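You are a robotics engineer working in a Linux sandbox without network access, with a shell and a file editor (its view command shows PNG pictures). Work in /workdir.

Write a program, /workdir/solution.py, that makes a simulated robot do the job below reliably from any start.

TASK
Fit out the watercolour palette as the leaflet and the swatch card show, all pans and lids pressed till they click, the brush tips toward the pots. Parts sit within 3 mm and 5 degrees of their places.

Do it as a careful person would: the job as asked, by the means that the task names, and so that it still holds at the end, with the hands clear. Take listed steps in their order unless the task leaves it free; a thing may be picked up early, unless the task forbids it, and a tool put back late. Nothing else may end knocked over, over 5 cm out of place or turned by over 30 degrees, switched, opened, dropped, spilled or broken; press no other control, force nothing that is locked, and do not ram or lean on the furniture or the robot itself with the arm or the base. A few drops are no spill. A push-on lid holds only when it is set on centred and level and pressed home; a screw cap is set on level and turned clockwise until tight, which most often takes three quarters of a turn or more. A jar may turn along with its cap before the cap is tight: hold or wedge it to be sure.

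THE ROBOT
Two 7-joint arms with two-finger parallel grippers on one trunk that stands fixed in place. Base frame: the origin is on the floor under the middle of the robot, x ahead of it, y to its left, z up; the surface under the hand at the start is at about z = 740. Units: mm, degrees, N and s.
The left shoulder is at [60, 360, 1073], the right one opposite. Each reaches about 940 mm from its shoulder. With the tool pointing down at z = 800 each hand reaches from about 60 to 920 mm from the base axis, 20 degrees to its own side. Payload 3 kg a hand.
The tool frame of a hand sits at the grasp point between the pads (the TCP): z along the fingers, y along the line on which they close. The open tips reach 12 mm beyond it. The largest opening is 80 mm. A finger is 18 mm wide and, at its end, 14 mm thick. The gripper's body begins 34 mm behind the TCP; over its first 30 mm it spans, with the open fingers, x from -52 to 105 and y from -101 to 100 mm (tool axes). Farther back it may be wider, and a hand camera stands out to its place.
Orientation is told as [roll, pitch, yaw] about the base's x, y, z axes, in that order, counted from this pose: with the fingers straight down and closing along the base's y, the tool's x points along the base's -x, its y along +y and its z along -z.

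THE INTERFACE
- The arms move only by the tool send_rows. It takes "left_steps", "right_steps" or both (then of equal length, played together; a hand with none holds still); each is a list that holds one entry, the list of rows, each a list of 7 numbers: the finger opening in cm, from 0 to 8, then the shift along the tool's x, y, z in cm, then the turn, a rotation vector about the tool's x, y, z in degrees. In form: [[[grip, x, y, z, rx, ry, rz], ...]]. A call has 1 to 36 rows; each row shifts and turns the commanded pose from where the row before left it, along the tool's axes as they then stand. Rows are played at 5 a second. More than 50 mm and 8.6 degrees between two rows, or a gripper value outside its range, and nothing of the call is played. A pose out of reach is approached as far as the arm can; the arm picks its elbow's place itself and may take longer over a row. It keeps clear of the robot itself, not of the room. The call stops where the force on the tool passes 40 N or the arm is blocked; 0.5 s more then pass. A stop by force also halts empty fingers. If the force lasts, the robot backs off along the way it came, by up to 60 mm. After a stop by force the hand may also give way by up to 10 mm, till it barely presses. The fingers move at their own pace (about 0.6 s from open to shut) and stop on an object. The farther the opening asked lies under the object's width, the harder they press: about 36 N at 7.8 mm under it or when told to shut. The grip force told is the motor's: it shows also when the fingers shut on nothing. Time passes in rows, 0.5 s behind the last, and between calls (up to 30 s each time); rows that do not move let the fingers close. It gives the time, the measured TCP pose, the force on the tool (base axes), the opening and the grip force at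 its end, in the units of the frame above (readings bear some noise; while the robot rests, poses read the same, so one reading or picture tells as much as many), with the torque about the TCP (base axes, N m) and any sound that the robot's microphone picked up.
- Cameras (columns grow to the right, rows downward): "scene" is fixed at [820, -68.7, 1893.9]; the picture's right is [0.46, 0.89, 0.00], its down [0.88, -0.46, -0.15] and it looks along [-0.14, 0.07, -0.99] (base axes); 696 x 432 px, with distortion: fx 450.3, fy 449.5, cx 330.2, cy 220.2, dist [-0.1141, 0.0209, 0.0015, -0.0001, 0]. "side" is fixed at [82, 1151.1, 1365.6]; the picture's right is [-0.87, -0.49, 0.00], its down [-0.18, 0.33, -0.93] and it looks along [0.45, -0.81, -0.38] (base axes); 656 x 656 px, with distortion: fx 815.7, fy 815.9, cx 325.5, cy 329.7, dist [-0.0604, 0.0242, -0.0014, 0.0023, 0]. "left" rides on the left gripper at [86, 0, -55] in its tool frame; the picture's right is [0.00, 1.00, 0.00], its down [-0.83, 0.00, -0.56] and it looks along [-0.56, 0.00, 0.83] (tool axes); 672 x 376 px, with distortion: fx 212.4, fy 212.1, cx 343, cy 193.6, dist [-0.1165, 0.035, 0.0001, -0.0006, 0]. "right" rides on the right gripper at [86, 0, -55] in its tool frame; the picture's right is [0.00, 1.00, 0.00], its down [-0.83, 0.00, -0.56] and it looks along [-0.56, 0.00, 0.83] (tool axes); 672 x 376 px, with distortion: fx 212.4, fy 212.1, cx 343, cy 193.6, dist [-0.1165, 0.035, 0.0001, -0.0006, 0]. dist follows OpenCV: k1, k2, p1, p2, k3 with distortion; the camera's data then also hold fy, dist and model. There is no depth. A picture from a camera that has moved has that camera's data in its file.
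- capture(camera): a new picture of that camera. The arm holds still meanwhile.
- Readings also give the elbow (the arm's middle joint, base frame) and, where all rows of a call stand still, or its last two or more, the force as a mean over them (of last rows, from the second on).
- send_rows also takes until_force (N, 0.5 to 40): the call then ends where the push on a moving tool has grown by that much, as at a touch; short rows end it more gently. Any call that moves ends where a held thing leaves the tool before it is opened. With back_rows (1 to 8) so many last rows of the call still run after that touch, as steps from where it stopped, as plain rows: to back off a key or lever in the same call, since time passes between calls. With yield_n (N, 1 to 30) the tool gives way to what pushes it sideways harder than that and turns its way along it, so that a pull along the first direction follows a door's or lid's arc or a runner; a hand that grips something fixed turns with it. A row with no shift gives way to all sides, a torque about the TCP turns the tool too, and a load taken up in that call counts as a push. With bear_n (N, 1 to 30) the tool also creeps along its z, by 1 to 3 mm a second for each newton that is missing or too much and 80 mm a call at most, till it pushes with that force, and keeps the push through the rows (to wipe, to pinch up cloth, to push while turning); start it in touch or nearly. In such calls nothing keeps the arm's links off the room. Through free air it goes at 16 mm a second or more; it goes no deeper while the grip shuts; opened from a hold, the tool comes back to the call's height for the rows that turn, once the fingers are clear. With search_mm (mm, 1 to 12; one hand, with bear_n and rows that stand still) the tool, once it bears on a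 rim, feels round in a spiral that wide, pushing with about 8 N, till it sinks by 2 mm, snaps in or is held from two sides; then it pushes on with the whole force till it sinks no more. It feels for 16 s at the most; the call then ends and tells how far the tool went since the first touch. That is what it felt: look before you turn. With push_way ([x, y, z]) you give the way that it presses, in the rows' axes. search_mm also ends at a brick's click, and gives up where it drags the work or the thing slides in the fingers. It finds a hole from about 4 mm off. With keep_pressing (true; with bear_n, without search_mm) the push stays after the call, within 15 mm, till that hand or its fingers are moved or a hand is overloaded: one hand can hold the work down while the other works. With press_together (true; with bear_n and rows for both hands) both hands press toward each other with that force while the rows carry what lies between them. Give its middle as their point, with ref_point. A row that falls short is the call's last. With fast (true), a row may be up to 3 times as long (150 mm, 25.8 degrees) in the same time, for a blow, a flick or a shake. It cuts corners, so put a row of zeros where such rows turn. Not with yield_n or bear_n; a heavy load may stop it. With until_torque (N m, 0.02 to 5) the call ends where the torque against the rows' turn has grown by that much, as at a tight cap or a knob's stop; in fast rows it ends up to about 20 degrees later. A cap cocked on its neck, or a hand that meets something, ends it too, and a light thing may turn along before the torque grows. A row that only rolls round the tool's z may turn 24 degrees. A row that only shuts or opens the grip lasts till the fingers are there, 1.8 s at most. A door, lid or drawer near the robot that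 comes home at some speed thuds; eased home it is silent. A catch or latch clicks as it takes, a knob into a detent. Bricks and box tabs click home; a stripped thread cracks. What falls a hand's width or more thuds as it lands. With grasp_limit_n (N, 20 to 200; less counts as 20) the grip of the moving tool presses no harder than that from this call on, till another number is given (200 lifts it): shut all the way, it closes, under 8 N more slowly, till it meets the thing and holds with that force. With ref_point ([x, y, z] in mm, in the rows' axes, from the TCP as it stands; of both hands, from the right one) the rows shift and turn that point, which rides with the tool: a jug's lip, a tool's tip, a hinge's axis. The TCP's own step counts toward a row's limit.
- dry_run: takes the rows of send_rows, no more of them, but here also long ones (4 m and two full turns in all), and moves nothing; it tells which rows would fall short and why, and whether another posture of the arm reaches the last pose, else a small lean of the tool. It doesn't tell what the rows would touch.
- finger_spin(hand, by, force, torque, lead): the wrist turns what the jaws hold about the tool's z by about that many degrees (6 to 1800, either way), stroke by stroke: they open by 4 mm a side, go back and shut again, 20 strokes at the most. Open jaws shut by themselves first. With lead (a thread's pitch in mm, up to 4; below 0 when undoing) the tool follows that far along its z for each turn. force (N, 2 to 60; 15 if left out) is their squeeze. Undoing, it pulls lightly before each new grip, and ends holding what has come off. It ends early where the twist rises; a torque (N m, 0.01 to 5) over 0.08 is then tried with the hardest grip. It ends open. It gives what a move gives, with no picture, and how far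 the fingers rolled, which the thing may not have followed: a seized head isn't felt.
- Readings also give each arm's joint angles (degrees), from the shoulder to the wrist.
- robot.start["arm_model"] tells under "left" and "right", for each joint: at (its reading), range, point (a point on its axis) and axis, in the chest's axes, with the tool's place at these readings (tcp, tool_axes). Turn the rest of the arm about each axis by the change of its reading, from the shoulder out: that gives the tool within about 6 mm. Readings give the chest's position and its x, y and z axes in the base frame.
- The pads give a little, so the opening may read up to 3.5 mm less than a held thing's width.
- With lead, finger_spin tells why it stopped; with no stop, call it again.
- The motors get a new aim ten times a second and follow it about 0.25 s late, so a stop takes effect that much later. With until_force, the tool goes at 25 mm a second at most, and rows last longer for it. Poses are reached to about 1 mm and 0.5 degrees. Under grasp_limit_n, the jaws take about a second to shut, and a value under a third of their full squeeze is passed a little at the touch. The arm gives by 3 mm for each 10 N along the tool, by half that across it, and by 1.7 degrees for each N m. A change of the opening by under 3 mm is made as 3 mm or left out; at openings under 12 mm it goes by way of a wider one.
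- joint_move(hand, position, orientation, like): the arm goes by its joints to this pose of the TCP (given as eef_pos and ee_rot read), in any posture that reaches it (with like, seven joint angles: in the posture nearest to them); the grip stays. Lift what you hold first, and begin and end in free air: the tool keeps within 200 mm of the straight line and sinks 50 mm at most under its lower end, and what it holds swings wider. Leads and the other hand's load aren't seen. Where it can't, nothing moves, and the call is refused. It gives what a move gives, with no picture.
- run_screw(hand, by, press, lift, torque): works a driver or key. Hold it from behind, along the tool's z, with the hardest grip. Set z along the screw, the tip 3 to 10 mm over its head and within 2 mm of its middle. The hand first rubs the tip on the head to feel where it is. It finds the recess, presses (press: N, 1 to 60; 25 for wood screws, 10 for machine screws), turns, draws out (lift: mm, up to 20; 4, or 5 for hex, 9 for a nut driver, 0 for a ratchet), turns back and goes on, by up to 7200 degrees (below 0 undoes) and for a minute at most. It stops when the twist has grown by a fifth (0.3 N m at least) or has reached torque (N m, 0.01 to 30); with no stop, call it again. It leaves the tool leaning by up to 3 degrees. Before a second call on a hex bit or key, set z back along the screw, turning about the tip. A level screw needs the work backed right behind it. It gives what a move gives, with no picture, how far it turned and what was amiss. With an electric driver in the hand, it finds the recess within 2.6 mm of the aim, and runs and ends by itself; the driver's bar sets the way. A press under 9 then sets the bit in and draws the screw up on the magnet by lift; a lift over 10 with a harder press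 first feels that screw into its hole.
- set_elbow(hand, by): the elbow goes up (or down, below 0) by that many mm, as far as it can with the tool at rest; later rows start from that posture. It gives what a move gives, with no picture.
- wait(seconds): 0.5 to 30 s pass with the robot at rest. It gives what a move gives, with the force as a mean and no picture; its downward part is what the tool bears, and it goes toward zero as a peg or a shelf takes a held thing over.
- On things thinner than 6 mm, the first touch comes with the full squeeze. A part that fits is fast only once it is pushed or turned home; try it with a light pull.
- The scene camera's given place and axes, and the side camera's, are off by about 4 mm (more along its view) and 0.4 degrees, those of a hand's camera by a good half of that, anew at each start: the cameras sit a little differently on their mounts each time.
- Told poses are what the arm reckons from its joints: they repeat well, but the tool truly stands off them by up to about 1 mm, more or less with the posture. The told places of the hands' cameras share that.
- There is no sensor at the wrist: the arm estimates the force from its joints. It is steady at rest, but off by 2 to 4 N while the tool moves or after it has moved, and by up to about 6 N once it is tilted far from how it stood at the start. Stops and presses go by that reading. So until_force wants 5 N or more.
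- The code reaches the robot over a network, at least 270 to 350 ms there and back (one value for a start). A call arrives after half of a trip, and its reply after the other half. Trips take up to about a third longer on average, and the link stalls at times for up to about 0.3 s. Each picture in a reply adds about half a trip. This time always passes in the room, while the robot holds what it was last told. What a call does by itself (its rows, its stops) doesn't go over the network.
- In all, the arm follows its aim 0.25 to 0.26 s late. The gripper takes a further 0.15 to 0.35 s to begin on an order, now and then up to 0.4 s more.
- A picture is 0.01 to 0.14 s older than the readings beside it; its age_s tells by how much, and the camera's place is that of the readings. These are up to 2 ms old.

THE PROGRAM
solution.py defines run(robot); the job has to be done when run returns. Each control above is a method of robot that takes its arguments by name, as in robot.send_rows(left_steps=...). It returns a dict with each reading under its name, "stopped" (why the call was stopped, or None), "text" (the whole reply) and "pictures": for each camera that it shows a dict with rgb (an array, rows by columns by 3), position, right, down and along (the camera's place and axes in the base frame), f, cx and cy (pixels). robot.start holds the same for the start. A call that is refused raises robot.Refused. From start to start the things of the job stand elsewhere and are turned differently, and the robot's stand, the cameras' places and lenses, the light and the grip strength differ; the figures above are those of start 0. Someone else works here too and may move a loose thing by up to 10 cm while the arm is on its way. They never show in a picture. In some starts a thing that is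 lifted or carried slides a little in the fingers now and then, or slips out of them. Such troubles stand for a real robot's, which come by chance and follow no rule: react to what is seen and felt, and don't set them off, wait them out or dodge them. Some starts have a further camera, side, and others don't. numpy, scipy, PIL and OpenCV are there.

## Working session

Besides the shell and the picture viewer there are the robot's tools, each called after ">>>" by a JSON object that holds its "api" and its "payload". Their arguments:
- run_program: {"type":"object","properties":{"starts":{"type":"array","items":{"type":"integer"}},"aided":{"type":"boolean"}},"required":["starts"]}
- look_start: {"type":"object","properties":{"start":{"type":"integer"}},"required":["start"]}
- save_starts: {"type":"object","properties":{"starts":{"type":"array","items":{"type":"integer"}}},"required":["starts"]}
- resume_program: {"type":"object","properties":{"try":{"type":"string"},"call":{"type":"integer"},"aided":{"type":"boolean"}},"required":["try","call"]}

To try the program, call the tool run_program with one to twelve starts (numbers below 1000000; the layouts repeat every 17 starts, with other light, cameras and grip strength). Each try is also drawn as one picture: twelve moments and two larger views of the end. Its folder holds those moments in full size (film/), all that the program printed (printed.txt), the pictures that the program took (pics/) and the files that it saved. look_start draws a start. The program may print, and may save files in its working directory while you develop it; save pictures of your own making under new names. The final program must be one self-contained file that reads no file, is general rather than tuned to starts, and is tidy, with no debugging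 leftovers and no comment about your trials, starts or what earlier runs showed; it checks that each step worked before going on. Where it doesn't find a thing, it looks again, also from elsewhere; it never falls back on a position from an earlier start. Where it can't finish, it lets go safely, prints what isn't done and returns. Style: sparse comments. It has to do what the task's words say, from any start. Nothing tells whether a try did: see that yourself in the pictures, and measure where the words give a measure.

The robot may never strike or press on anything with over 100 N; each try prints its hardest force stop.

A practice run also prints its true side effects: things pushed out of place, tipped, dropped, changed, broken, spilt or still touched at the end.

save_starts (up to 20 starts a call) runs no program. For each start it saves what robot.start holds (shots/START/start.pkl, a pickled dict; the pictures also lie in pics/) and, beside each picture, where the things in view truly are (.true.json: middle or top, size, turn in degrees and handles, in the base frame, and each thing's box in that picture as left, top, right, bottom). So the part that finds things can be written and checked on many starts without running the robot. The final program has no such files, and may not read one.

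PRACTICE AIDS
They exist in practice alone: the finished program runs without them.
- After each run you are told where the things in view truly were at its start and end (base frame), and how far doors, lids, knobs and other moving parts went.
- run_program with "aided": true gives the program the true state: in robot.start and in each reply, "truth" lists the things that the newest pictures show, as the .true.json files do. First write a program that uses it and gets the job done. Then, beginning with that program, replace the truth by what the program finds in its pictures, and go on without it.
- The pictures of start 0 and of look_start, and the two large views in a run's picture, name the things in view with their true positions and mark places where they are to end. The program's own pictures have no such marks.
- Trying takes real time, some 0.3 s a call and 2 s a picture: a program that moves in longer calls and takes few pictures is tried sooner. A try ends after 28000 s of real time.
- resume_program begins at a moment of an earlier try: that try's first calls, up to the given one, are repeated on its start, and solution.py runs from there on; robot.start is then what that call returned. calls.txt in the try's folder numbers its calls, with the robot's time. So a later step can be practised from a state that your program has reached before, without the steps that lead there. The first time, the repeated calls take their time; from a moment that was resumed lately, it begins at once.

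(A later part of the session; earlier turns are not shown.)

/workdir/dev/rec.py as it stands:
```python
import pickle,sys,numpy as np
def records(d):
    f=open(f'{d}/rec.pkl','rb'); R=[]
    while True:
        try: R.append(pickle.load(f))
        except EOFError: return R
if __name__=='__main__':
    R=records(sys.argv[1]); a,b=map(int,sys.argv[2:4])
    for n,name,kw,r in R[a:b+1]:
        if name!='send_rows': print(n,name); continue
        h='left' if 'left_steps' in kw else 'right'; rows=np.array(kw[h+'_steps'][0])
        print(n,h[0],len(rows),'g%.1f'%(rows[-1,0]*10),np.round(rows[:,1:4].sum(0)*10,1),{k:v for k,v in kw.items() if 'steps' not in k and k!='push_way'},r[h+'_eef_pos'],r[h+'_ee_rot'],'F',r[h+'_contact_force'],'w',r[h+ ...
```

>>> {"api": "run_program", "payload": {"starts": [0,5]}}

```text
start 0: the program ran to its end; ended at 923 s after 531 calls; force stops 0; side effects: none; picture: runs/011_start0/film.png
truly, at the start (base frame, mm): watercolour palette middle [590.0, 0.0, 753.0], turned -90.0 degrees; water pot middle [863.0, -423.0, 759.0], turned -87.0 degrees; water pot middle [684.0, -297.0, 759.0], turned -107.0 degrees; watercolour brush middle [757.0, 202.0, 758.0], turned -87.0 degrees; watercolour brush middle [717.0, 200.0, 758.0], turned -87.0 degrees; watercolour pan middle [425.0, -430.0, 746.0], turned 0.0 degrees; watercolour pan middle [450.0, 211.0, 746.0], turned 143.0 degrees; watercolour pan middle [577.0, -331.0, 746.0], turned 92.0 degrees; watercolour pan middle [550.0, 244.0, 746.0], turned -2.0 degrees; watercolour pan middle [693.0, 336.0, 746.0], turned 76.0 degrees; watercolour pan middle [515.0, -189.0, 746.0], turned 40.0 degrees; watercolour pan middle [719.0, 60.0, 746.0], turned 159.0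 degrees; watercolour pan middle [738.0, -172.0, 746.0], turned -7.0 degrees; watercolour pan middle [484.0, -270.0, 746.0], turned -156.0 degrees; watercolour pan middle [411.0, -14.0, 746.0], turned 172.0 degrees; watercolour pan middle [463.0, 105.0, 746.0], turned 172.0 degrees
truly, at the end (base frame, mm): watercolour palette middle [588.0, 0.0, 753.0], turned -89.0 degrees; water pot middle [641.0, -97.0, 770.0], turned -127.0 degrees; water pot middle [580.0, -97.0, 770.0], turned -100.0 degrees; watercolour brush middle [541.0, 22.0, 763.0], turned -90.0 degrees; watercolour brush middle [513.0, 20.0, 763.0], turned -89.0 degrees; watercolour pan middle [639.0, 117.0, 757.0], turned 90.0 degrees; watercolour pan middle [639.0, 90.0, 757.0], turned 90.0 degrees; watercolour pan middle [640.0, 63.0, 757.0], turned 91.0 degrees; watercolour pan middle [640.0, 36.0, 757.0], turned -89.0 degrees; watercolour pan middle [640.0, 9.0, 757.0], turned 90.0 degrees; watercolour pan middle [640.0, -18.0, 757.0], turned 91.0 degrees; watercolour pan middle [585.0, 116.0, 757.0], turned 91.0 degrees; watercolour pan middle [585.0, 89.0, 757.0], turned 90.0 degrees; watercolour pan middle [586.0, 62.0, 757.0], turned -89.0 degrees; watercolour pan middle [586.0, 35.0, 757.0], turned 91.0 degrees; watercolour pan middle [586.0, 8.0, 757.0], turned 91.0 degrees
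grey pan: the grey pan is not where it was
blue lid: stopped in row 6 (right hand): the held thing left the tool; the commanded pose is now the measured one
blue lid: the blue lid is not in the hand
END [] 18 922.5

start 5: the program crashed; ended at 1783 s after 1117 calls; force stops 1, the hardest at 40 N; side effects: none; picture: runs/011_start5/film.png
truly, at the start (base frame, mm): watercolour palette middle [586.0, 40.0, 753.0], turned 166.0 degrees; water pot middle [816.0, -37.0, 759.0], turned 71.0 degrees; water pot middle [817.0, -171.0, 759.0], turned 53.0 degrees; watercolour brush middle [828.0, 286.0, 758.0], turned -88.0 degrees; watercolour brush middle [788.0, 285.0, 758.0], turned -88.0 degrees; watercolour pan middle [645.0, -244.0, 746.0], turned -24.0 degrees; watercolour pan middle [631.0, 211.0, 746.0], turned -170.0 degrees; watercolour pan middle [566.0, -341.0, 746.0], turned -153.0 degrees; watercolour pan middle [810.0, 41.0, 746.0], turned 109.0 degrees; watercolour pan middle [772.0, 423.0, 746.0], turned 114.0 degrees; watercolour pan middle [804.0, -333.0, 746.0], turned -20.0 degrees; watercolour pan middle [644.0, 319.0, 746.0], turned 79.0 degrees; watercolour pan middle [525.0, -136.0, 746.0], turned 102.0 degrees; watercolour pan middle [877.0, -282.0, 746.0], turned -64.0 degrees; watercolour pan middle [805.0, 137.0, 746.0], turned 50.0 degrees; watercolour pan middle [699.0, 251.0, 746.0], turned -85.0 degrees
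truly, at the end (base frame, mm): watercolour palette middle [584.0, 41.0, 753.0], turned 166.0 degrees; water pot middle [816.0, -37.0, 759.0], turned 71.0 degrees; water pot middle [493.0, 73.0, 770.0], turned -171.0 degrees; watercolour brush middle [828.0, 286.0, 758.0], turned -88.0 degrees; watercolour brush middle [788.0, 285.0, 758.0], turned -88.0 degrees; watercolour pan middle [683.0, -39.0, 757.0], turned -15.0 degrees; watercolour pan middle [657.0, -32.0, 757.0], turned 166.0 degrees; watercolour pan middle [631.0, -25.0, 757.0], turned 166.0 degrees; watercolour pan middle [605.0, -18.0, 757.0], turned -14.0 degrees; watercolour pan middle [579.0, -12.0, 757.0], turned 165.0 degrees; watercolour pan middle [553.0, -5.0, 757.0], turned -14.0 degrees; watercolour pan middle [697.0, 14.0, 757.0], turned 166.0 degrees; watercolour pan middle [671.0, 20.0, 757.0], turned 165.0 degrees; watercolour pan middle [645.0, 27.0, 757.0], turned -15.0 degrees; watercolour pan middle [618.0, 34.0, 757.0], turned -14.0 degrees; watercolour pan middle [592.0, 41.0, 757.0], turned -14.0 degrees
adings are from after the stop); the commanded pose is now the measured one
blue lid: stopped in row 4 (left hand): the held thing left the tool; the commanded pose is now the measured one
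blue lid: the blue lid is not in the hand
blue lid: the hand fell short
blue lid: the hand fell short
blue lid: the hand fell short
blue lid: the hand fell short
green lid: the hand fell short
green lid: the hand fell short
green lid: the hand fell short
green lid: the hand fell short
green lid: the hand fell short
green lid: the hand fell short
green lid: the hand fell short
green lid: the hand fell short
green lid: the hand fell short
green lid: the hand fell short
red brush: the hand fell short
red brush: the hand fell short
red brush: the hand fell short
red brush: the hand fell short
red brush: the hand fell short
red brush: the hand fell short
red brush: the hand fell short
red brush: the hand fell short
red brush: the hand fell short
red brush: the hand fell short
black brush: the hand fell short
black brush: the hand fell short
black brush: the hand fell short
black brush: the hand fell short
black brush: the hand fell short
black brush: the hand fell short
black brush: the hand fell short
black brush: the hand fell short
black brush: the hand fell short
black brush: the hand fell short
Traceback (most recent call last):
  File "solution.py", line 1289, in run
    job.fit_out()
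    ~~~~~~~~~~~^^
  File "solution.py", line 1281, in fit_out
    self.review(self.look_round(self.palette, 190), [part for part in self.parts if part.done])
                ~~~~~~~~~~~~~~~^^^^^^^^^^^^^^^^^^^
  File "solution.py", line 925, in look_round
    return [view for yaw in (-60, 60) for view in self.look_at(place, distance, yaw)]
                                                  ~~~~~~~~~~~~^^^^^^^^^^^^^^^^^^^^^^
  File "solution.py", line 921, in look_at
    self.travel(hand, stance)
    ~~~~~~~~~~~^^^^^^^^^^^^^^
  File "solution.py", line 894, in travel
    self.fly(hand, goal, load)
    ~~~~~~~~^^^^^^^^^^^^^^^^^^
  File "solution.py", line 908, in fly
    arms.move(hand, corner, 35 if load else 48)
    ~~~~~~~~~^^^^^^^^^^^^^^^^^^^^^^^^^^^^^^^^^^
  File "solution.py", line 689, in move
    raise Trouble('the hand fell short')
<run_path>.Trouble: the hand fell short
```

```bash
cd /workdir; ls -la --time-style=full-iso runs/011_start0/{log.txt,film.png} runs/011_start5/{log.txt,film.png}; grep -v '^      \(move\|slack\|bear\)' runs/011_start0/log.txt | sed -n '/^STEP/,$p' | grep -v '^    palette\|confirm' | cut -c1-150 | awk 'NR<=40 || NR>110'
```

```text
-rw-r--r-- 1 agent agent 1855938 1970-01-01 00:00:00.000000000 +0000 runs/011_start0/film.png
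-rw-r--r-- 1 agent agent   62256 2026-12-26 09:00:40.406293685 +0000 runs/011_start0/log.txt
-rw-r--r-- 1 agent agent 1852582 1970-01-01 00:00:00.000000000 +0000 runs/011_start5/film.png
-rw-r--r-- 1 agent agent  116428 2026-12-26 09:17:37.838336599 +0000 runs/011_start5/log.txt
STEP yellow pan 144.4 ('right', 0, 0, 0, array([642.41, 116.37, 752.  , 450.03]))
    gripped 28.8 36.2 offset [ 0.02  0.   11.71]
    in hand 74 [-0.49 -3.84 -0.  ] 0.11
    in hand 76 [-0.44 -3.38  0.01] 0.23
    first yellow pan off [ 0.44 -0.59  0.04] 0.3
      reply 79 ['heard: snap']
    pressed yellow pan True -0.5
    review yellow pan [84] [-1.13 -0.9   0.  ] -0.38 0.69
  colours [('black', 0.5, 2.7), ('grey', 3.9, 2.7)]
  colours [('black', 0.5, 2.7), ('grey', 3.9, 2.7)]
STEP orange pan 180.2 ('right', 0, 0, 0, array([642.2 ,  89.33, 752.  , 450.  ]))
    gripped 28.9 35.6 offset [ 0.32  0.   12.47]
    in hand 96 [-0.54 -3.63  0.  ] 0.14
    in hand 98 [-0.74 -5.25 -0.02] 0.15
    first orange pan off [ 0.68 -0.57 -0.49] -0.2
      reply 101 ['heard: snap']
    pressed orange pan True -1.5
    review orange pan [106] [-0.83 -0.12  0.  ] -0.1 0.75
  colours [('black', 0.5, 2.7), ('grey', 3.9, 2.7)]
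  colours [('black', 0.5, 2.7), ('grey', 3.9, 2.7)]
STEP red pan 213.2 ('right', 0, 0, 0, array([642.19,  62.24, 752.  , 450.01]))
    gripped 28.8 36.4 offset [-0.89  0.   12.06]
    in hand 118 [-0.01 -4.04  0.02] 0.21
    in hand 120 [-0.17 -3.51  0.01] 0.17
    first red pan off [ 0.27 -0.31  0.67] 0.96
      reply 123 ['heard: snap']
    pressed red pan True -0.14
    review red pan [128] [-0.61 -0.09  0.  ] -0.06 0.82
  colours [('black', 0.5, 2.7), ('grey', 3.9, 2.7)]
  colours [('black', 0.5, 2.7), ('grey', 3.9, 2.7)]
STEP pink pan 247.6 ('left', 0, 0, 0, array([642.18,  35.07, 752.  , 269.96]))
    gripped 28.8 35.3 offset [-0.    0.   12.68]
    in hand 141 [-0.16 -3.62 -0.03] 0.07
    in hand 143 [-4.36 -3.9   0.03] 0.06
    first pink pan off [-0.06  0.19  0.24] 0.2
      reply 146 ['heard: snap']
    pressed pink pan True -0.7
    review pink pan [151] [ 2.01 -0.7   0.  ] 0.05 0.55
  colours [('black', 0.5, 2.7), ('grey', 3.9, 2.7)]
  colours [('black', 0.5, 2.7), ('grey', 3.9, 2.7)]
      reply 319 ['heard: snap']
    pressed grey pan True -0.6
    review grey pan [324] [-0.63  0.06  0.  ] -0.32 0.77
STEP black pan 570.3 ('right', 0, 0, 0, array([586.73, -18.18, 752.  , 450.43]))
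    gripped 28.9 36.2 offset [-0.25  0.   11.86]
    in hand 336 [-1.47 -4.59 -0.01] 0.1
    in hand 338 [-1.65 -4.69  0.01] 0.2
    first black pan off [ 0.03 -0.26  0.03] 0.06
      reply 341 ['heard: snap']
    pressed black pan True -0.94
      reply 342 ['heard: pop']
      reply 343 ['heard: snap']
    review black pan [346] [-0.61 -0.24  0.  ] -0.7 0.65
STEP blue pot 605.0 ('right', 0, 10, 0, array([ 730., -240.,  740.,    0.]))
    gripped 39.4 35.6 offset [ 2.02  0.   10.01]
STEP blue pot 633.7 ('right', 0, 0, 0, array([640.96, -95.87, 751.  , 315.41]))
    gripped 39.4 36.2 offset [-0.19  0.    9.11]
    in hand 374 [-1.13  0.62  0.  ] 0.51
    in hand 376 [-1.78  0.4  -0.01] 0.69
    first blue pot off [0.51 0.5  1.64] 1.35
    pressed blue pot False 0.05
    review blue pot [384] [ 0.72 -0.25  0.  ] -0.0 0.72
STEP green pot 664.8 ('right', 315, 0, 0, array([581.93, -96.68, 751.  ,   0.46]))
    gripped 39.4 36.0 offset [ 0.1  -0.    8.66]
    in hand 398 [-0.94  0.51 -0.01] 0.76
    in hand 400 [-0.75  0.51  0.  ] 0.81
    first green pot off [ 0.31 -1.28  1.04] 0.9
    pressed green pot False 0.8
    review green pot [408] [ 0.56 -0.25  0.  ] 0.0 0.78
STEP blue lid 699.5 ('right', 315, 0, 0, array([642.13, -95.94, 781.  ,   0.57]))
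    gripped 44.1 36.0 offset [0.01 0.   8.66]
      reply 418 ['stopped in row 6 (right hand): the held thing left the tool; the commanded pose is now the measured one']
TROUBLE 418 stopped in row 6 (right hand): the held thing left the tool; the commanded pose is now the measured one
TROUBLE 419 the blue lid is not in the hand
palette again [588.13   0.73 740.   270.54   0.     0.  ] 0.6045918359795815
  seen lid [ 657.78 -341.23  740.      0.  ] 1.46 [0.77 0.82 3.44] 1
STEP blue lid 736.9 ('right', 315, 0, 0, array([641.45, -95.78, 781.  ,   0.54]))
    gripped 43.6 35.5 offset [-0.3  -0.    8.66]
    in hand 439 [-0.05  0.81 -0.  ] 0.65
    in hand 441 [-0.05  0.31  0.  ] 0.68
    first blue lid off [0.01 0.91 8.33] 8.05
      reply 444 ['the right tool went since the first touch: [1.5, 1.5, -0.9]']
    searched [0.27 2.81 7.43] 7.15
    in hand 448 [-0.91 -0.07  0.  ] 0.61
    first blue lid off [ 0.08  0.95 -0.48] -0.9
      reply 451 ['heard: snap']
    pressed blue lid True -1.9
    review blue lid [456] [ 0.87 -0.63  0.  ] -0.0 0.69
STEP green lid 797.0 ('right', 330, 0, 0, array([582.17, -96.55, 781.  , -14.45]))
    gripped 43.6 36.1 offset [ 0.1  -0.    8.81]
    in hand 467 [-0.54  0.9  -0.  ] 0.5
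    in hand 469 [-0.74  0.66  0.  ] 0.55
    first green lid off [-0.3   0.33  7.2 ] 7.05
      reply 472 ['the right tool went since the first touch: [-1.1, -2.8, -7.6]', 'heard: snap', 'stopped in row 8 (right hand): it sank and bears aga
    searched [ 0.69 -2.26 -0.3 ] -0.44
    pressed green lid True -0.44
    review green lid [477] [ 0.19 -0.67  0.  ] -0.0 0.72
STEP red brush 835.0 ('left', 0, 0, 16, array([541.62,  37.08, 758.  , 270.57]))
    gripped 9.2 36.1 offset [-0.03  0.    7.52]
    in hand 492 [-1.17  0.3  -0.  ] 0.51
    in hand 494 [-0.97  0.12  0.  ] 0.48
    first red brush off [-0.2  -0.25  1.45] 1.16
    pressed red brush False -0.24
    review red brush [502] [-0.71  0.02  0.  ] 0.07 0.64
STEP black brush 875.0 ('left', 0, 0, 0, array([513.6 ,  37.64, 758.  , 270.44]))
    gripped 8.8 36.0 offset [-0.33 -0.    8.13]
    in hand 514 [-0.06  0.43 -0.  ] 0.73
    in hand 516 [-1.36  0.32  0.  ] 0.8
    first black brush off [0.34 0.05 0.73] 0.45
    pressed black brush False 0.35
    review black brush [524] [0.32 0.29 0.  ] 0.14 0.58
    review black brush [527, 529] [-2.15 -0.34  0.  ] 0.11 0.69
    review red brush [527, 529] [-3.47 -0.07  0.  ] -0.08 0.78
    review blue pot [527, 529] [4.03 3.45 0.  ] -0.0 0.21
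    review green pot [527, 529] [-0.75 -4.33  0.  ] -0.0 0.25
    review green lid [527, 529] [ 0.13 -0.96  0.  ] 0.0 0.63
    review red pan [527, 529] [-0.26  0.43  0.  ] -0.39 0.75
    review blue pan [527, 529] [0.47 0.02 0.  ] 0.04 0.74
    review black pan [527, 529] [ 0.1  -0.18  0.  ] -0.14 0.7
    review yellow pan [527, 529] [-0.26  0.06  0.  ] -0.28 0.75
    review teal pan [527, 529] [-0.53  0.2   0.  ] 0.52 0.67
    review orange pan [527, 529] [-0.38  0.26  0.  ] -0.12 0.76
    review green pan [527, 529] [-0.01  0.12  0.  ] -0.66 0.69
    review brown pan [527, 529] [-0.35 -0.87  0.  ] -0.5 0.66
    review beige pan [527, 529] [-0.54 -1.13  0.  ] 0.32 0.54
    review pink pan [527, 529] [-0.83  0.16  0.  ] 0.96 0.69
    review purple pan [527, 529] [ 0.18 -0.19  0.  ] -0.23 0.72
    review grey pan [527, 529] [ 1.24 -1.49  0.  ] 0.14 0.55
    review blue lid [527, 529] [ 0.67 -0.8   0.  ] 0.0 0.74
END [] 18 922.5
```

View /workdir/runs/011_start0/film.png

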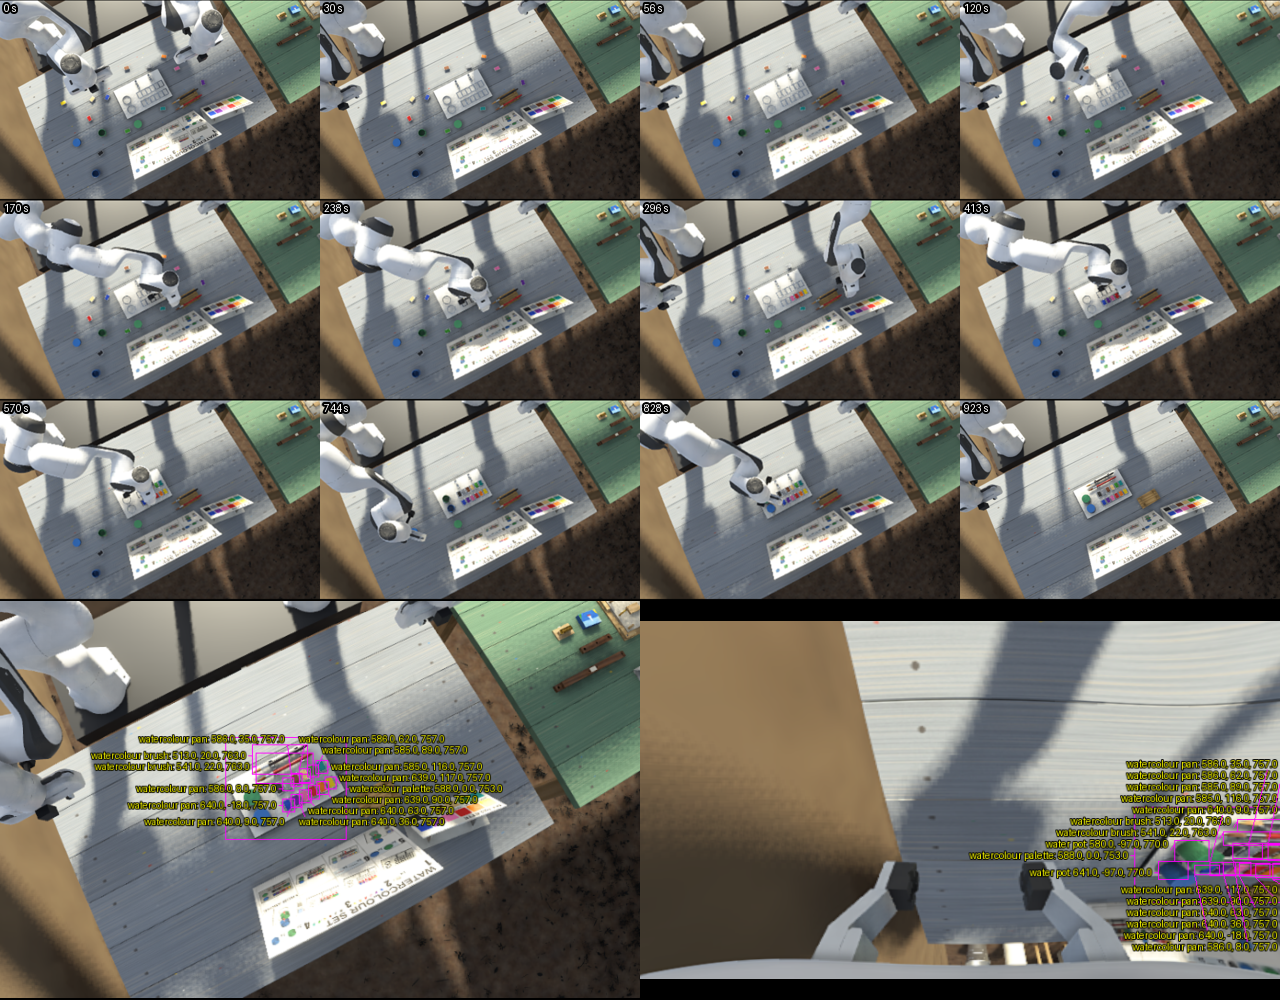

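```bash
cd /workdir; grep -v '^      \(move\|slack\|bear\)' runs/011_start5/log.txt | grep -v '^    palette\|confirm\|in hand\|review\|colours\|gripped\|heard: snap' | cut -c1-170 | awk '!/fell short/ || n++<6' | sed -n '5,$p' | head -120
```

```text
calibrated [585.51  40.15 740.   165.77   0.     0.  ] [-0.81  1.39 -0.34 -0.11 -0.03 -0.3   0.33  0.59  0.08] [ 2.15 -3.07 -2.41 -0.02 -0.09 -0.19 -0.33 -0.59  0.04]
  seen brush [787.39 302.96 753.   272.49] 1.24 [0.79 0.46 0.19] 2
  seen brush [827.68 304.68 753.   272.41] 1.2 [0.77 0.47 0.94] 1
  seen pot [817.41 -37.84 740.     0.  ] 1.29 [0.8  0.64 3.71] 2
  seen pot [ 818.79 -171.27  740.      0.  ] 1.13 [0.75 0.6  5.62] 1
  seen lid [ 516.33 -284.3   740.      0.  ] 1.49 [0.78 0.86 3.75] 2
  seen lid [ 638.51 -174.92  740.      0.  ] 1.22 [0.63 0.82 5.78] 1
  seen pan [631.4  211.33 740.    10.23] 1.61 [0.76 0.86 0.52] 12
  seen pan [ 565.64 -342.2   740.     26.24] 1.49 [0.76 0.75 0.28] 11
  seen pan [ 644.24 -244.51  740.    155.98] 1.44 [0.79 0.66 0.25] 10
  seen pan [806.12 137.43 740.    50.38] 1.43 [0.68 0.79 0.84] 9
  seen pan [ 524.38 -136.91  740.    101.6 ] 1.43 [0.72 0.72 0.32] 8
  seen pan [ 819.01 -480.93  740.    131.74] 1.41 [0.68 0.78 1.07] 7
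  seen pan [ 803.61 -333.29  740.    159.46] 1.38 [0.73 0.67 0.47] 6
  seen pan [644.85 319.49 740.    79.87] 1.34 [0.65 0.72 0.74] 5
  seen pan [811.26  40.45 740.   109.03] 1.31 [0.64 0.67 0.07] 4
  seen pan [772.74 423.58 740.   117.59] 1.31 [0.66 0.68 0.85] 3
  seen pan [ 878.26 -282.64  740.    115.06] 1.2 [0.53 0.67 0.09] 2
  seen pan [699.89 249.85 740.    95.07] 0.9 [0.29 0.67 1.5 ] 1
  seen pan [988.11 214.06 740.     0.45] 0.6 [0.14 0.47 0.07] 0
  seen pan [ 295.48 -475.91  740.      0.89] 0.56 [0.15 0.42 0.32] 0
  seen pan [ 295.31 -504.77  740.    179.85] 0.5 [0.18 0.42 2.31] 0
  seen pan [ 984.99 -594.07  740.     93.25] 0.49 [0.13 0.37 0.18] 0
  seen pan [ 982.98 -579.48  740.     88.75] 0.45 [0.16 0.31 0.39] 0
STEP yellow pan 96.3 ('right', 180, 0, 0, array([685.05, -39.26, 752.  , 165.77]))
    first yellow pan off [ 1.2   0.3  -0.88] -0.09
    pressed yellow pan True -1.2
STEP orange pan 155.1 ('left', 0, 0, 0, array([658.25, -31.76, 752.  , 345.57]))
    first orange pan off [-0.35 -0.39 -0.46] 0.35
    pressed orange pan True -0.95
STEP red pan 192.2 ('right', 0, 0, 0, array([632.92, -25.81, 752.  , 345.79]))
    first red pan off [0.01 0.27 2.37] 2.95
      reply 115 ['the right tool went since the first touch: [2.8, -0.3, -3.2]', 'stopped in row 8 (right hand): it sank and bears again, or is held from two sides; the c
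    searched [ 2.62  0.28 -0.82] -0.24
    pressed red pan True -1.55
STEP pink pan 236.8 ('left', 270, 20, 0, array([ 730.  , -120.  ,  740.  ,   79.03]))
STEP pink pan 269.9 ('right', 0, 0, 0, array([605.63, -18.38, 752.  , 345.51]))
    first pink pan off [ 1.04 -0.42 -0.43] 0.1
    pressed pink pan True -0.9
STEP purple pan 310.5 ('left', 180, 0, 0, array([579.46, -11.76, 752.  , 165.53]))
    first purple pan off [ 0.74  0.12 -1.01] -0.1
    pressed purple pan True -1.1
STEP blue pan 350.2 ('right', 0, 0, 0, array([552.7 ,  -5.06, 752.  , 165.58]))
    first blue pan off [ 0.77 -0.21 -0.33] 0.2
    pressed blue pan True -1.1
STEP teal pan 392.3 ('left', 180, 0, 0, array([698.07,  12.47, 752.  , 165.43]))
    first teal pan off [-0.23 -0.26 -0.3 ] -0.45
    pressed teal pan True -1.25
STEP green pan 433.6 ('left', 180, 0, 0, array([671.43,  19.66, 752.  , 165.68]))
TROUBLE 243 the green pan has slid in the fingers
STEP green pan 467.2 ('left', 180, 0, 0, array([671.43,  19.66, 752.  , 165.68]))
    first green pan off [ 0.27 -0.3   1.14] 1.3
    pressed green pan True -1.4
STEP beige pan 499.5 ('right', 270, 20, 0, array([ 730.  , -150.  ,  740.  ,  115.06]))
STEP beige pan 533.2 ('right', 180, 0, 0, array([644.06,  26.8 , 752.  , 165.51]))
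    first beige pan off [0.83 0.39 0.64] 0.69
    pressed beige pan True -0.7
STEP brown pan 566.6 ('left', 270, 20, 0, array([730.  , 150.  , 740.  ,  50.38]))
STEP brown pan 599.7 ('left', 0, 0, 0, array([618.07,  33.39, 752.  , 345.41]))
    first brown pan off [1.12 0.4  0.2 ] 0.2
    pressed brown pan True -0.8
STEP grey pan 633.4 ('left', 180, 0, 0, array([591.75,  39.98, 752.  , 165.47]))
    first grey pan off [-0.28 -0.31 -0.11] -0.19
    pressed grey pan True -1.39
STEP black pan 666.9 ('right', 0, 0, 0, array([565.44,  46.99, 752.  , 165.57]))
    first black pan off [-0.84 -0.    3.16] 3.09
      reply 392 ['the right tool went since the first touch: [-1.5, 1.8, -2.4]', 'stopped in row 8 (right hand): it sank and bears again, or is held from two sides; the c
    searched [ 1.54 -1.5   0.77] 0.7
    pressed black pan True -1.6
STEP blue pot 722.1 ('right', 30, 20, 0, array([ 580., -120.,  740.,    0.]))
TROUBLE 404 the hand fell short
STEP blue pot 734.7 ('right', 30, 20, 0, array([ 580., -120.,  740.,    0.]))
TROUBLE 410 the hand fell short
STEP blue pot 741.4 ('right', 30, 20, 0, array([ 580., -120.,  740.,    0.]))
TROUBLE 416 the hand fell short
STEP blue pot 748.3 ('right', 30, 20, 0, array([ 580., -120.,  740.,    0.]))
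TROUBLE 422 the hand fell short
STEP blue pot 755.2 ('right', 30, 20, 0, array([ 580., -120.,  740.,    0.]))
TROUBLE 428 the hand fell short
STEP blue pot 762.0 ('right', 30, 20, 0, array([ 580., -120.,  740.,    0.]))
TROUBLE 434 the hand fell short
STEP blue pot 769.0 ('right', 30, 20, 0, array([ 580., -120.,  740.,    0.]))
STEP blue pot 776.2 ('right', 30, 20, 0, array([ 580., -120.,  740.,    0.]))
STEP blue pot 783.1 ('right', 30, 20, 0, array([ 580., -120.,  740.,    0.]))
STEP blue pot 789.8 ('right', 30, 20, 0, array([ 580., -120.,  740.,    0.]))
STEP green pot 796.7 ('right', 30, 0, 0, array([492.24,  71.59, 751.  , 135.35]))
    first green pot off [ 0.8  -0.39  0.4 ] 0.01
    pressed green pot False -0.09
STEP blue lid 830.7 ('right', 165, 0, 0, array([476.96,  14.2 , 781.  ,  45.3 ]))
    first blue lid off [  0.91  -1.27 -14.96] -15.05
    pressed blue lid False -24.65
STEP blue lid 876.5 ('left', 165, 0, 0, array([476.96,  14.15, 781.  ,  45.52]))
    first blue lid off [  0.47  -0.26 -11.76] -11.95
      reply 526 ['stopped in row 4 (left hand): the force on the tool passed its limit at 40 N (the readings are from after the stop); the commanded pose is now the measu
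TROUBLE 526 stopped in row 4 (left hand): the force on the tool passed its limit at 40 N (the readings are from after the stop); the commanded pose is now the measured on
STEP blue lid 924.3 ('left', 210, 0, 0, array([476.85,  14.71, 781.  ,   0.64]))
    first blue lid off [ -0.69   0.16 -10.27] -10.45
    pressed blue lid False -24.35
STEP blue lid 967.7 ('left', 210, 0, 0, array([476.93,  14.82, 781.  ,   0.64]))
    first blue lid off [  0.48   0.54 -11.23] -11.35
    pressed blue lid False -24.45
STEP blue lid 1010.5 ('left', 210, 0, 0, array([476.61,  14.67, 781.  ,   0.59]))
    first blue lid off [-0.05  0.18 -8.92] -8.79
      reply 607 ['stopped in row 4 (left hand): the held thing left the tool; the commanded pose is now the measured one']
TROUBLE 607 stopped in row 4 (left hand): the held thing left the tool; the commanded pose is now the measured one
TROUBLE 608 the blue lid is not in the hand
palette again [584.44  41.11 740.   165.67   0.     0.  ] 0.5216940078914515
```

```bash
cd /workdir; python dev/rec.py runs/011_start5 397 405 | cut -c1-420; grep -n 'STEP blue pot 722' -A12 runs/011_start5/log.txt | cut -c1-200; grep -n 'fell short' runs/011_start5/log.txt | sed -n '7,8p'; python - <<'E'
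import sys; sys.path.insert(0,'dev')
from rec import records
R=records('runs/011_start5')
for n in (402,403,404,660,700): print(n,R[n][3].get('right_joint angles'),R[n][3].get('left_joint angles'))
print(R[403][3]['text'])
E
```

```text
397 r 3 g35.0 [ -0.4   0.2 -29.7] {} [566.1, 47.3, 826.3] [0.4, -0.7, 166.3] F [0.3, 0.9, -0.4] w 34.9 0.0 t 722.1 []
398 capture
399 r 3 g35.0 [ -0.4   0.2 -29.3] {} [566.2, 47.1, 855.4] [0.4, -0.7, 166.3] F [0.0, 0.2, -0.8] w 34.9 0.0 t 724.2 []
400 r 19 g35.0 [ 105.8 -178.1   -5.5] {} [815.8, -38.7, 854.9] [0.2, -20.1, 29.7] F [-0.2, 0.7, -1.9] w 34.9 0.0 t 729.6 []
401 capture
402 r 3 g50.0 [0. 0. 0.] {} [816.0, -37.7, 854.9] [0.3, -20.1, 29.7] F [-0.7, 0.7, -0.9] w 50.0 0.1 t 731.9 []
403 r 3 g50.0 [19.1  1.9 53.6] {} [815.3, -39.1, 845.3] [0.2, -20.1, 29.7] F [0.7, 1.9, -1.5] w 50.0 0.1 t 733.7 []
404 r 3 g50.0 [15.2  2.  44.8] {} [815.4, -38.8, 832.6] [0.3, -20.1, 29.7] F [-0.5, 1.0, -1.8] w 50.0 0.1 t 734.7 []
405 r 2 g50.0 [ -7.8   0.1 -21.3] {} [814.9, -38.7, 854.6] [0.2, -20.1, 29.7] F [-1.0, 0.6, -1.4] w 50.0 0.1 t 736.0 []
545:STEP blue pot 722.1 ('right', 30, 20, 0, array([ 580., -120.,  740.,    0.]))
546-      move right [565.87  47.07 855.31 166.3    0.7    0.4 ] miss [ 0.1  -0.2  -0.17] [ 0. -0. -0.]
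547-      move right [817.01 -38.07 855.31  30.    20.     0.  ] miss [-1.44 -0.86 -0.67] [-0.1  -0.1   0.28]
548-      slack right 401 [ 0.32  0.38 -0.01] aim off [-0.75 -0.55 -0.16]
549-    confirm blue pot [401] [815.57 -36.73 740.     0.  ] moved [-1.84  1.11  0.    0.  ] 0.72
550-      move right [815.17 -36.96 798.    30.    20.     0.  ] miss [ 0.11 -2.35 47.33] [-0.1  -0.1   0.28]
551-      move right [815.17 -36.96 798.    30.    20.     0.  ] miss [ 0.21 -2.05 34.63] [-0.2  -0.1   0.28]
552-TROUBLE 404 the hand fell short
553-STEP blue pot 734.7 ('right', 30, 20, 0, array([ 580., -120.,  740.,    0.]))
554-      move right [815.38 -39.01 855.31  29.7   20.1    0.3 ] miss [-0.5   0.1  -0.68] [ 0.1 -0.   0. ]
555-      move right [815.17 -36.96 855.31  30.    20.     0.  ] miss [-1.19 -0.35  0.12] [-0.04  0.3  -0.38]
556-      slack right 407 [0.42 0.5  0.2 ] aim off [-0.69 -0.11  0.29]
557-    confirm blue pot [407] [815.46 -36.82 740.     0.  ] moved [-0.11 -0.09  0.    0.  ] 0.69
600:TROUBLE 440 the hand fell short
608:TROUBLE 446 the hand fell short
402 [163.7, -94.6, -91.0, 64.3, -100.2, 68.0, 19.9] [29.0, -31.6, -57.9, 156.3, -36.7, 48.2, 1.6]
403 [163.5, -98.8, -86.6, 64.7, -105.8, 70.1, 19.4] [29.0, -31.6, -57.9, 156.3, -36.7, 48.2, 1.6]
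404 [163.7, -98.6, -88.7, 64.1, -104.7, 68.2, 19.5] [29.0, -31.6, -57.9, 156.3, -36.7, 48.2, 1.6]
660 [163.9, -80.2, -98.7, 67.5, -96.2, 93.0, -69.5] [118.0, 23.3, -140.4, 158.1, 22.1, 42.5, -41.4]
700 [137.0, -80.6, -87.0, 126.5, -72.4, 105.4, 24.6] [117.6, 23.5, -139.9, 158.1, 22.5, 42.6, -41.7]
clock: 733.7
left_eef_pos: [400.8, 520.1, 950.7]
left_ee_rot: [0.0, 0.1, -0.2]
left_contact_force: [0.2, 0.7, 0.0]
left_wrist_torque: [-0.05, 0.09, 0.07]
left_width: 34.9
left_finger_force: 0.1
left_joint angles: [29.0, -31.6, -57.9, 156.3, -36.7, 48.2, 1.6]
left_elbow: [-18.0, 482.9, 1365.0]
right_eef_pos: [815.3, -39.1, 845.3]
right_ee_rot: [0.2, -20.1, 29.7]
right_contact_force: [0.7, 1.9, -1.5]
right_wrist_torque: [-0.11, 0.07, 0.15]
right_width: 50.0
right_finger_force: 0.1
right_joint angles: [163.5, -98.8, -86.6, 64.7, -105.8, 70.1, 19.4]
right_elbow: [383.9, -370.0, 1029.0]
right hand out of reach, approached as far as the arm can: row 1 (row 1: joint 1, 2 at its end (1 is at the shoulder); short by 19.0 mm and 0.0 degrees)
right joints allow a turn about the tool's z of: [90.0, -220.0]
chest position: [-0.1, 0.1, 1073.1]
chest axes: [[1.0, 0.0, 0.0], [0.0, 1.0, -0.0001], [0.0, 0.0001, 1.0]]
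```

```bash
cd /workdir; python - <<'E'
import sys; sys.path.insert(0,'dev')
from rec import records
import numpy as np
np.set_printoptions(suppress=True,linewidth=200,precision=0)
for run,end in (('011_start5',404),('011_start0',531)):
    R=records('runs/'+run); print(run)
    for n,name,kw,r in R[:end]:
        if name=='send_rows' and kw.get('bear_n',0)>15 or n==0:
            h='left' if 'left_steps' in kw else 'right'
            print(n,h[0],np.array(r[h+'_joint angles']),np.array(r[h+'_elbow']),np.array(r[h+'_eef_pos']),round(r[h+'_ee_rot'][2]))
m=R[0][3]['arm_model']['right']
print(m)
E
```

```text
011_start5
0 r [  3.  -4.   2. 122.   0.  62.   5.] [ 120. -354. 1394.] [ 583. -313. 1076.] 0
69 r [ 13.  53.  17.  86. -20.  44.  52.] [ 347. -269. 1199.] [686. -39. 769.] -14
92 l [ 14.  56.  24.  82. -28.  47.  34.] [ 347.  252. 1184.] [658. -32. 770.] -14
116 r [28. 46.  2. 97. -5. 38. 48.] [ 308. -222. 1234.] [634. -25. 769.] -14
157 r [ 47.  44. -15. 103.  18.  35.  35.] [ 265. -173. 1244.] [607. -19. 769.] -14
180 l [ 31.  42.   5. 105.  -6.  33.  26.] [ 291.  214. 1252.] [579. -12. 769.] -14
203 r [  52.   40.  -15.  112.   19.   30. -142.] [ 240. -168. 1266.] [554.  -5. 769.] 165
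226 l [ 41.  57. -16.  79.  19.  47.   5.] [ 307.  175. 1181.] [697.  13. 769.] -14
268 l [ 42.  52. -15.  88.  17.  42.   5.] [ 296.  178. 1207.] [670.  20. 769.] -15
307 r [ 57.  56. -29.  86.  33.  47.  30.] [ 258. -128. 1190.] [645.  27. 769.] -14
346 l [ 54.  47. -25. 102.  30.  38.  -3.] [ 254.  153. 1234.] [618.  33. 769.] -15
368 l [ 56.  43. -25. 109.  31.  34.  -3.] [ 240.  154. 1251.] [590.  40. 769.] -14
393 r [ 164.  -79. -111.   96.  -80.   69.  -90.] [ 385. -373. 1103.] [566.  47. 768.] 166
011_start0
0 r [ 16.  -7.   6. 142.   1.  45.  20.] [  98. -341. 1397.] [ 491. -192.  980.] 0
79 r [ 20.  66.  30.  67. -33.  55. -37.] [ 345. -214. 1137.] [642. 117. 769.] 90
101 r [ 17.  62.  29.  73. -32.  53. -38.] [ 348. -229. 1155.] [643.  91. 769.] 90
123 r [ 15.  58.  27.  81. -30.  48. -38.] [ 347. -243. 1178.] [642.  62. 770.] 90
146 l [  7.  50.  25.  96. -29.  41. -44.] [ 343.  291. 1221.] [642.  34. 770.] -90
169 l [ 11.  51.  24.  92. -27.  43. -43.] [ 343.  273. 1211.] [642.   7. 769.] -90
192 l [ 14.  53.  23.  89. -27.  44. -41.] [ 342.  257. 1202.] [642. -19. 769.] -90
214 l [  1.  38.  22. 117. -29.  30. -45.] [ 316.  325. 1273.] [587. 116. 768.] -90
237 r [ 14.  57.  33.  88. -38.  48. -29.] [ 343. -246. 1189.] [587.  91. 769.] 90
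259 r [ 10.  54.  32.  93. -38.  44. -30.] [ 343. -262. 1204.] [587.  64. 770.] 90
281 r [  9.  51.  31.  98. -36.  42. -33.] [ 340. -275. 1218.] [586.  37. 769.] 91
319 r [  1.  52.  37. 101. -44.  43. -30.] [ 348. -307. 1218.] [586.  10. 769.] 90
341 r [ -3.  49.  36. 106. -43.  38. -30.] [ 344. -324. 1230.] [586. -19. 769.] 90
451 r [ 17.  40.   8. 105. -10.  37.  75.] [ 310. -272. 1264.] [642. -95. 794.] -44
{'at': [15.63, -7.23, 5.66, 141.71, 0.99, 45.43, 20.55], 'range': [[-164.0, 164.0], [-99.0, 99.0], [-164.0, 164.0], [6.0, 174.0], [-164.0, 164.0], [-33.0, 179.0], [-209.0, 119.0]], 'point': [[60.0, -360.0, 0.0], [60.0, -360.0, 0.0], [21.7, -370.7, 313.5], [97.9, -340.9, 323.8], [408.0, -223.2, 113.5], [408.0, -223.2, 113.5], [490.5, -192.3, 6.6]], 'axis': [[0.0, 0.0, 1.0], [-0.2694, 0.963, 0.0], [-0.1212, -0.0339, 0.9921], [-0.3623, 0.932, -0.0124], [0.6678, 0.2503, -0.701], [-0.351, 0.9364, -0.0001], [0.0011, 0.0003, -1.0]], 'slides': [False, False, False, False, False, False, False], 'tcp': [490.7, -192.3, -93.4], 'tool_axes': [[-1.0, 0.0, -0.0011], [0.0, 1.0, 0.0003], [0.0011, 0.0003, -1.0]]}
```

```bash
cd /workdir; python - <<'E'
import sys; sys.path.insert(0,'dev')
from rec import records
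import numpy as np
np.set_printoptions(suppress=True,linewidth=200,precision=0)
R=records('runs/011_start5')
last=None
for n,name,kw,r in R[:394]:
    if name=='send_rows' and 'right_steps' in kw:
        h='right'; q=np.array(r[h+'_joint angles'])
        if last is None or np.abs(q[:3]-last[:3]).max()>25: print(n,q,np.array(r[h+'_elbow']),np.array(r[h+'_eef_pos']),np.array(r[h+'_ee_rot']))
        last=q
E
```

```text
1 [-11. -19. -15. 158.  -8.  40. -20.] [  29. -376. 1398.] [ 400. -520.  950.] [0. 0. 0.]
12 [ 14.   8.  13. 131.   6.  55.  23.] [ 176. -313. 1375.] [ 480. -130.  920.] [ 0. 15. -0.]
31 [18. 40. 14. 92. 12. 57. 62.] [ 305. -260. 1264.] [617.  15. 870.] [  0.  20. -40.]
46 [-30. -19.   5. 159.   2.  40. -27.] [  41. -340. 1398.] [ 399. -518.  953.] [-0.  0. -0.]
54 [ -6.  28.  17. 117. -14.  37.  44.] [ 281. -357. 1313.] [ 643. -244.  844.] [ -0.   0. -24.]
76 [-25. -18.  -0. 158.  -0.  40. -25.] [  42. -352. 1399.] [ 401. -520.  950.] [-0.  0.  0.]
100 [-10.  17.  11. 136.  -6.  28. -20.] [ 230. -373. 1352.] [ 566. -342.  842.] [ 0.  0. 26.]
109 [ 27.  41.   4. 100.  -4.  39.  46.] [ 298. -233. 1257.] [632. -25. 805.] [  0.   0. -14.]
123 [ -3. -20. -24. 159. -12.  40. -16.] [  21. -391. 1396.] [ 399. -519.  949.] [ 0. -0.  0.]
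141 [ 19.  45.   1.  86.  -1.  49. -58.] [ 325. -267. 1240.] [ 731. -120.  842.] [ 0.  0. 79.]
151 [ 48.  40. -17. 104.  18.  38.  35.] [ 254. -181. 1265.] [607. -18. 805.] [  0.   0. -14.]
164 [ 20. -26. -49. 157. -29.  44.  -4.] [  -4. -450. 1380.] [ 402. -519.  950.] [-0. -0.  0.]
188 [  17.   53.  -21.   74.   20.   56. -167.] [ 355. -302. 1201.] [ 804. -334.  844.] [  0.   0. 159.]
197 [  53.   35.  -17.  113.   17.   34. -141.] [ 229. -177. 1285.] [554.  -4. 803.] [  0.   0. 165.]
210 [ 12. -23. -40. 158. -22.  42. -10.] [   8. -426. 1389.] [ 400. -520.  948.] [0. 0. 0.]
276 [ 15.  59. -16.  67.  31.  39. -38.] [ 367. -299. 1167.] [ 875. -282.  844.] [  0. -20.  25.]
292 [ 50.  53. -42.  87.  40.  56.  62.] [ 288. -173. 1213.] [ 731. -150.  842.] [ -0.  -0. -65.]
314 [ 32. -34. -61. 156. -40.  50.   4.] [ -25. -500. 1356.] [ 401. -520.  951.] [ 0. -0.  0.]
376 [ 140.  -74. -121.   60.  -59.   73. -120.] [ 348. -507. 1121.] [ 820. -482.  843.] [ -0.  -0. 132.]
```

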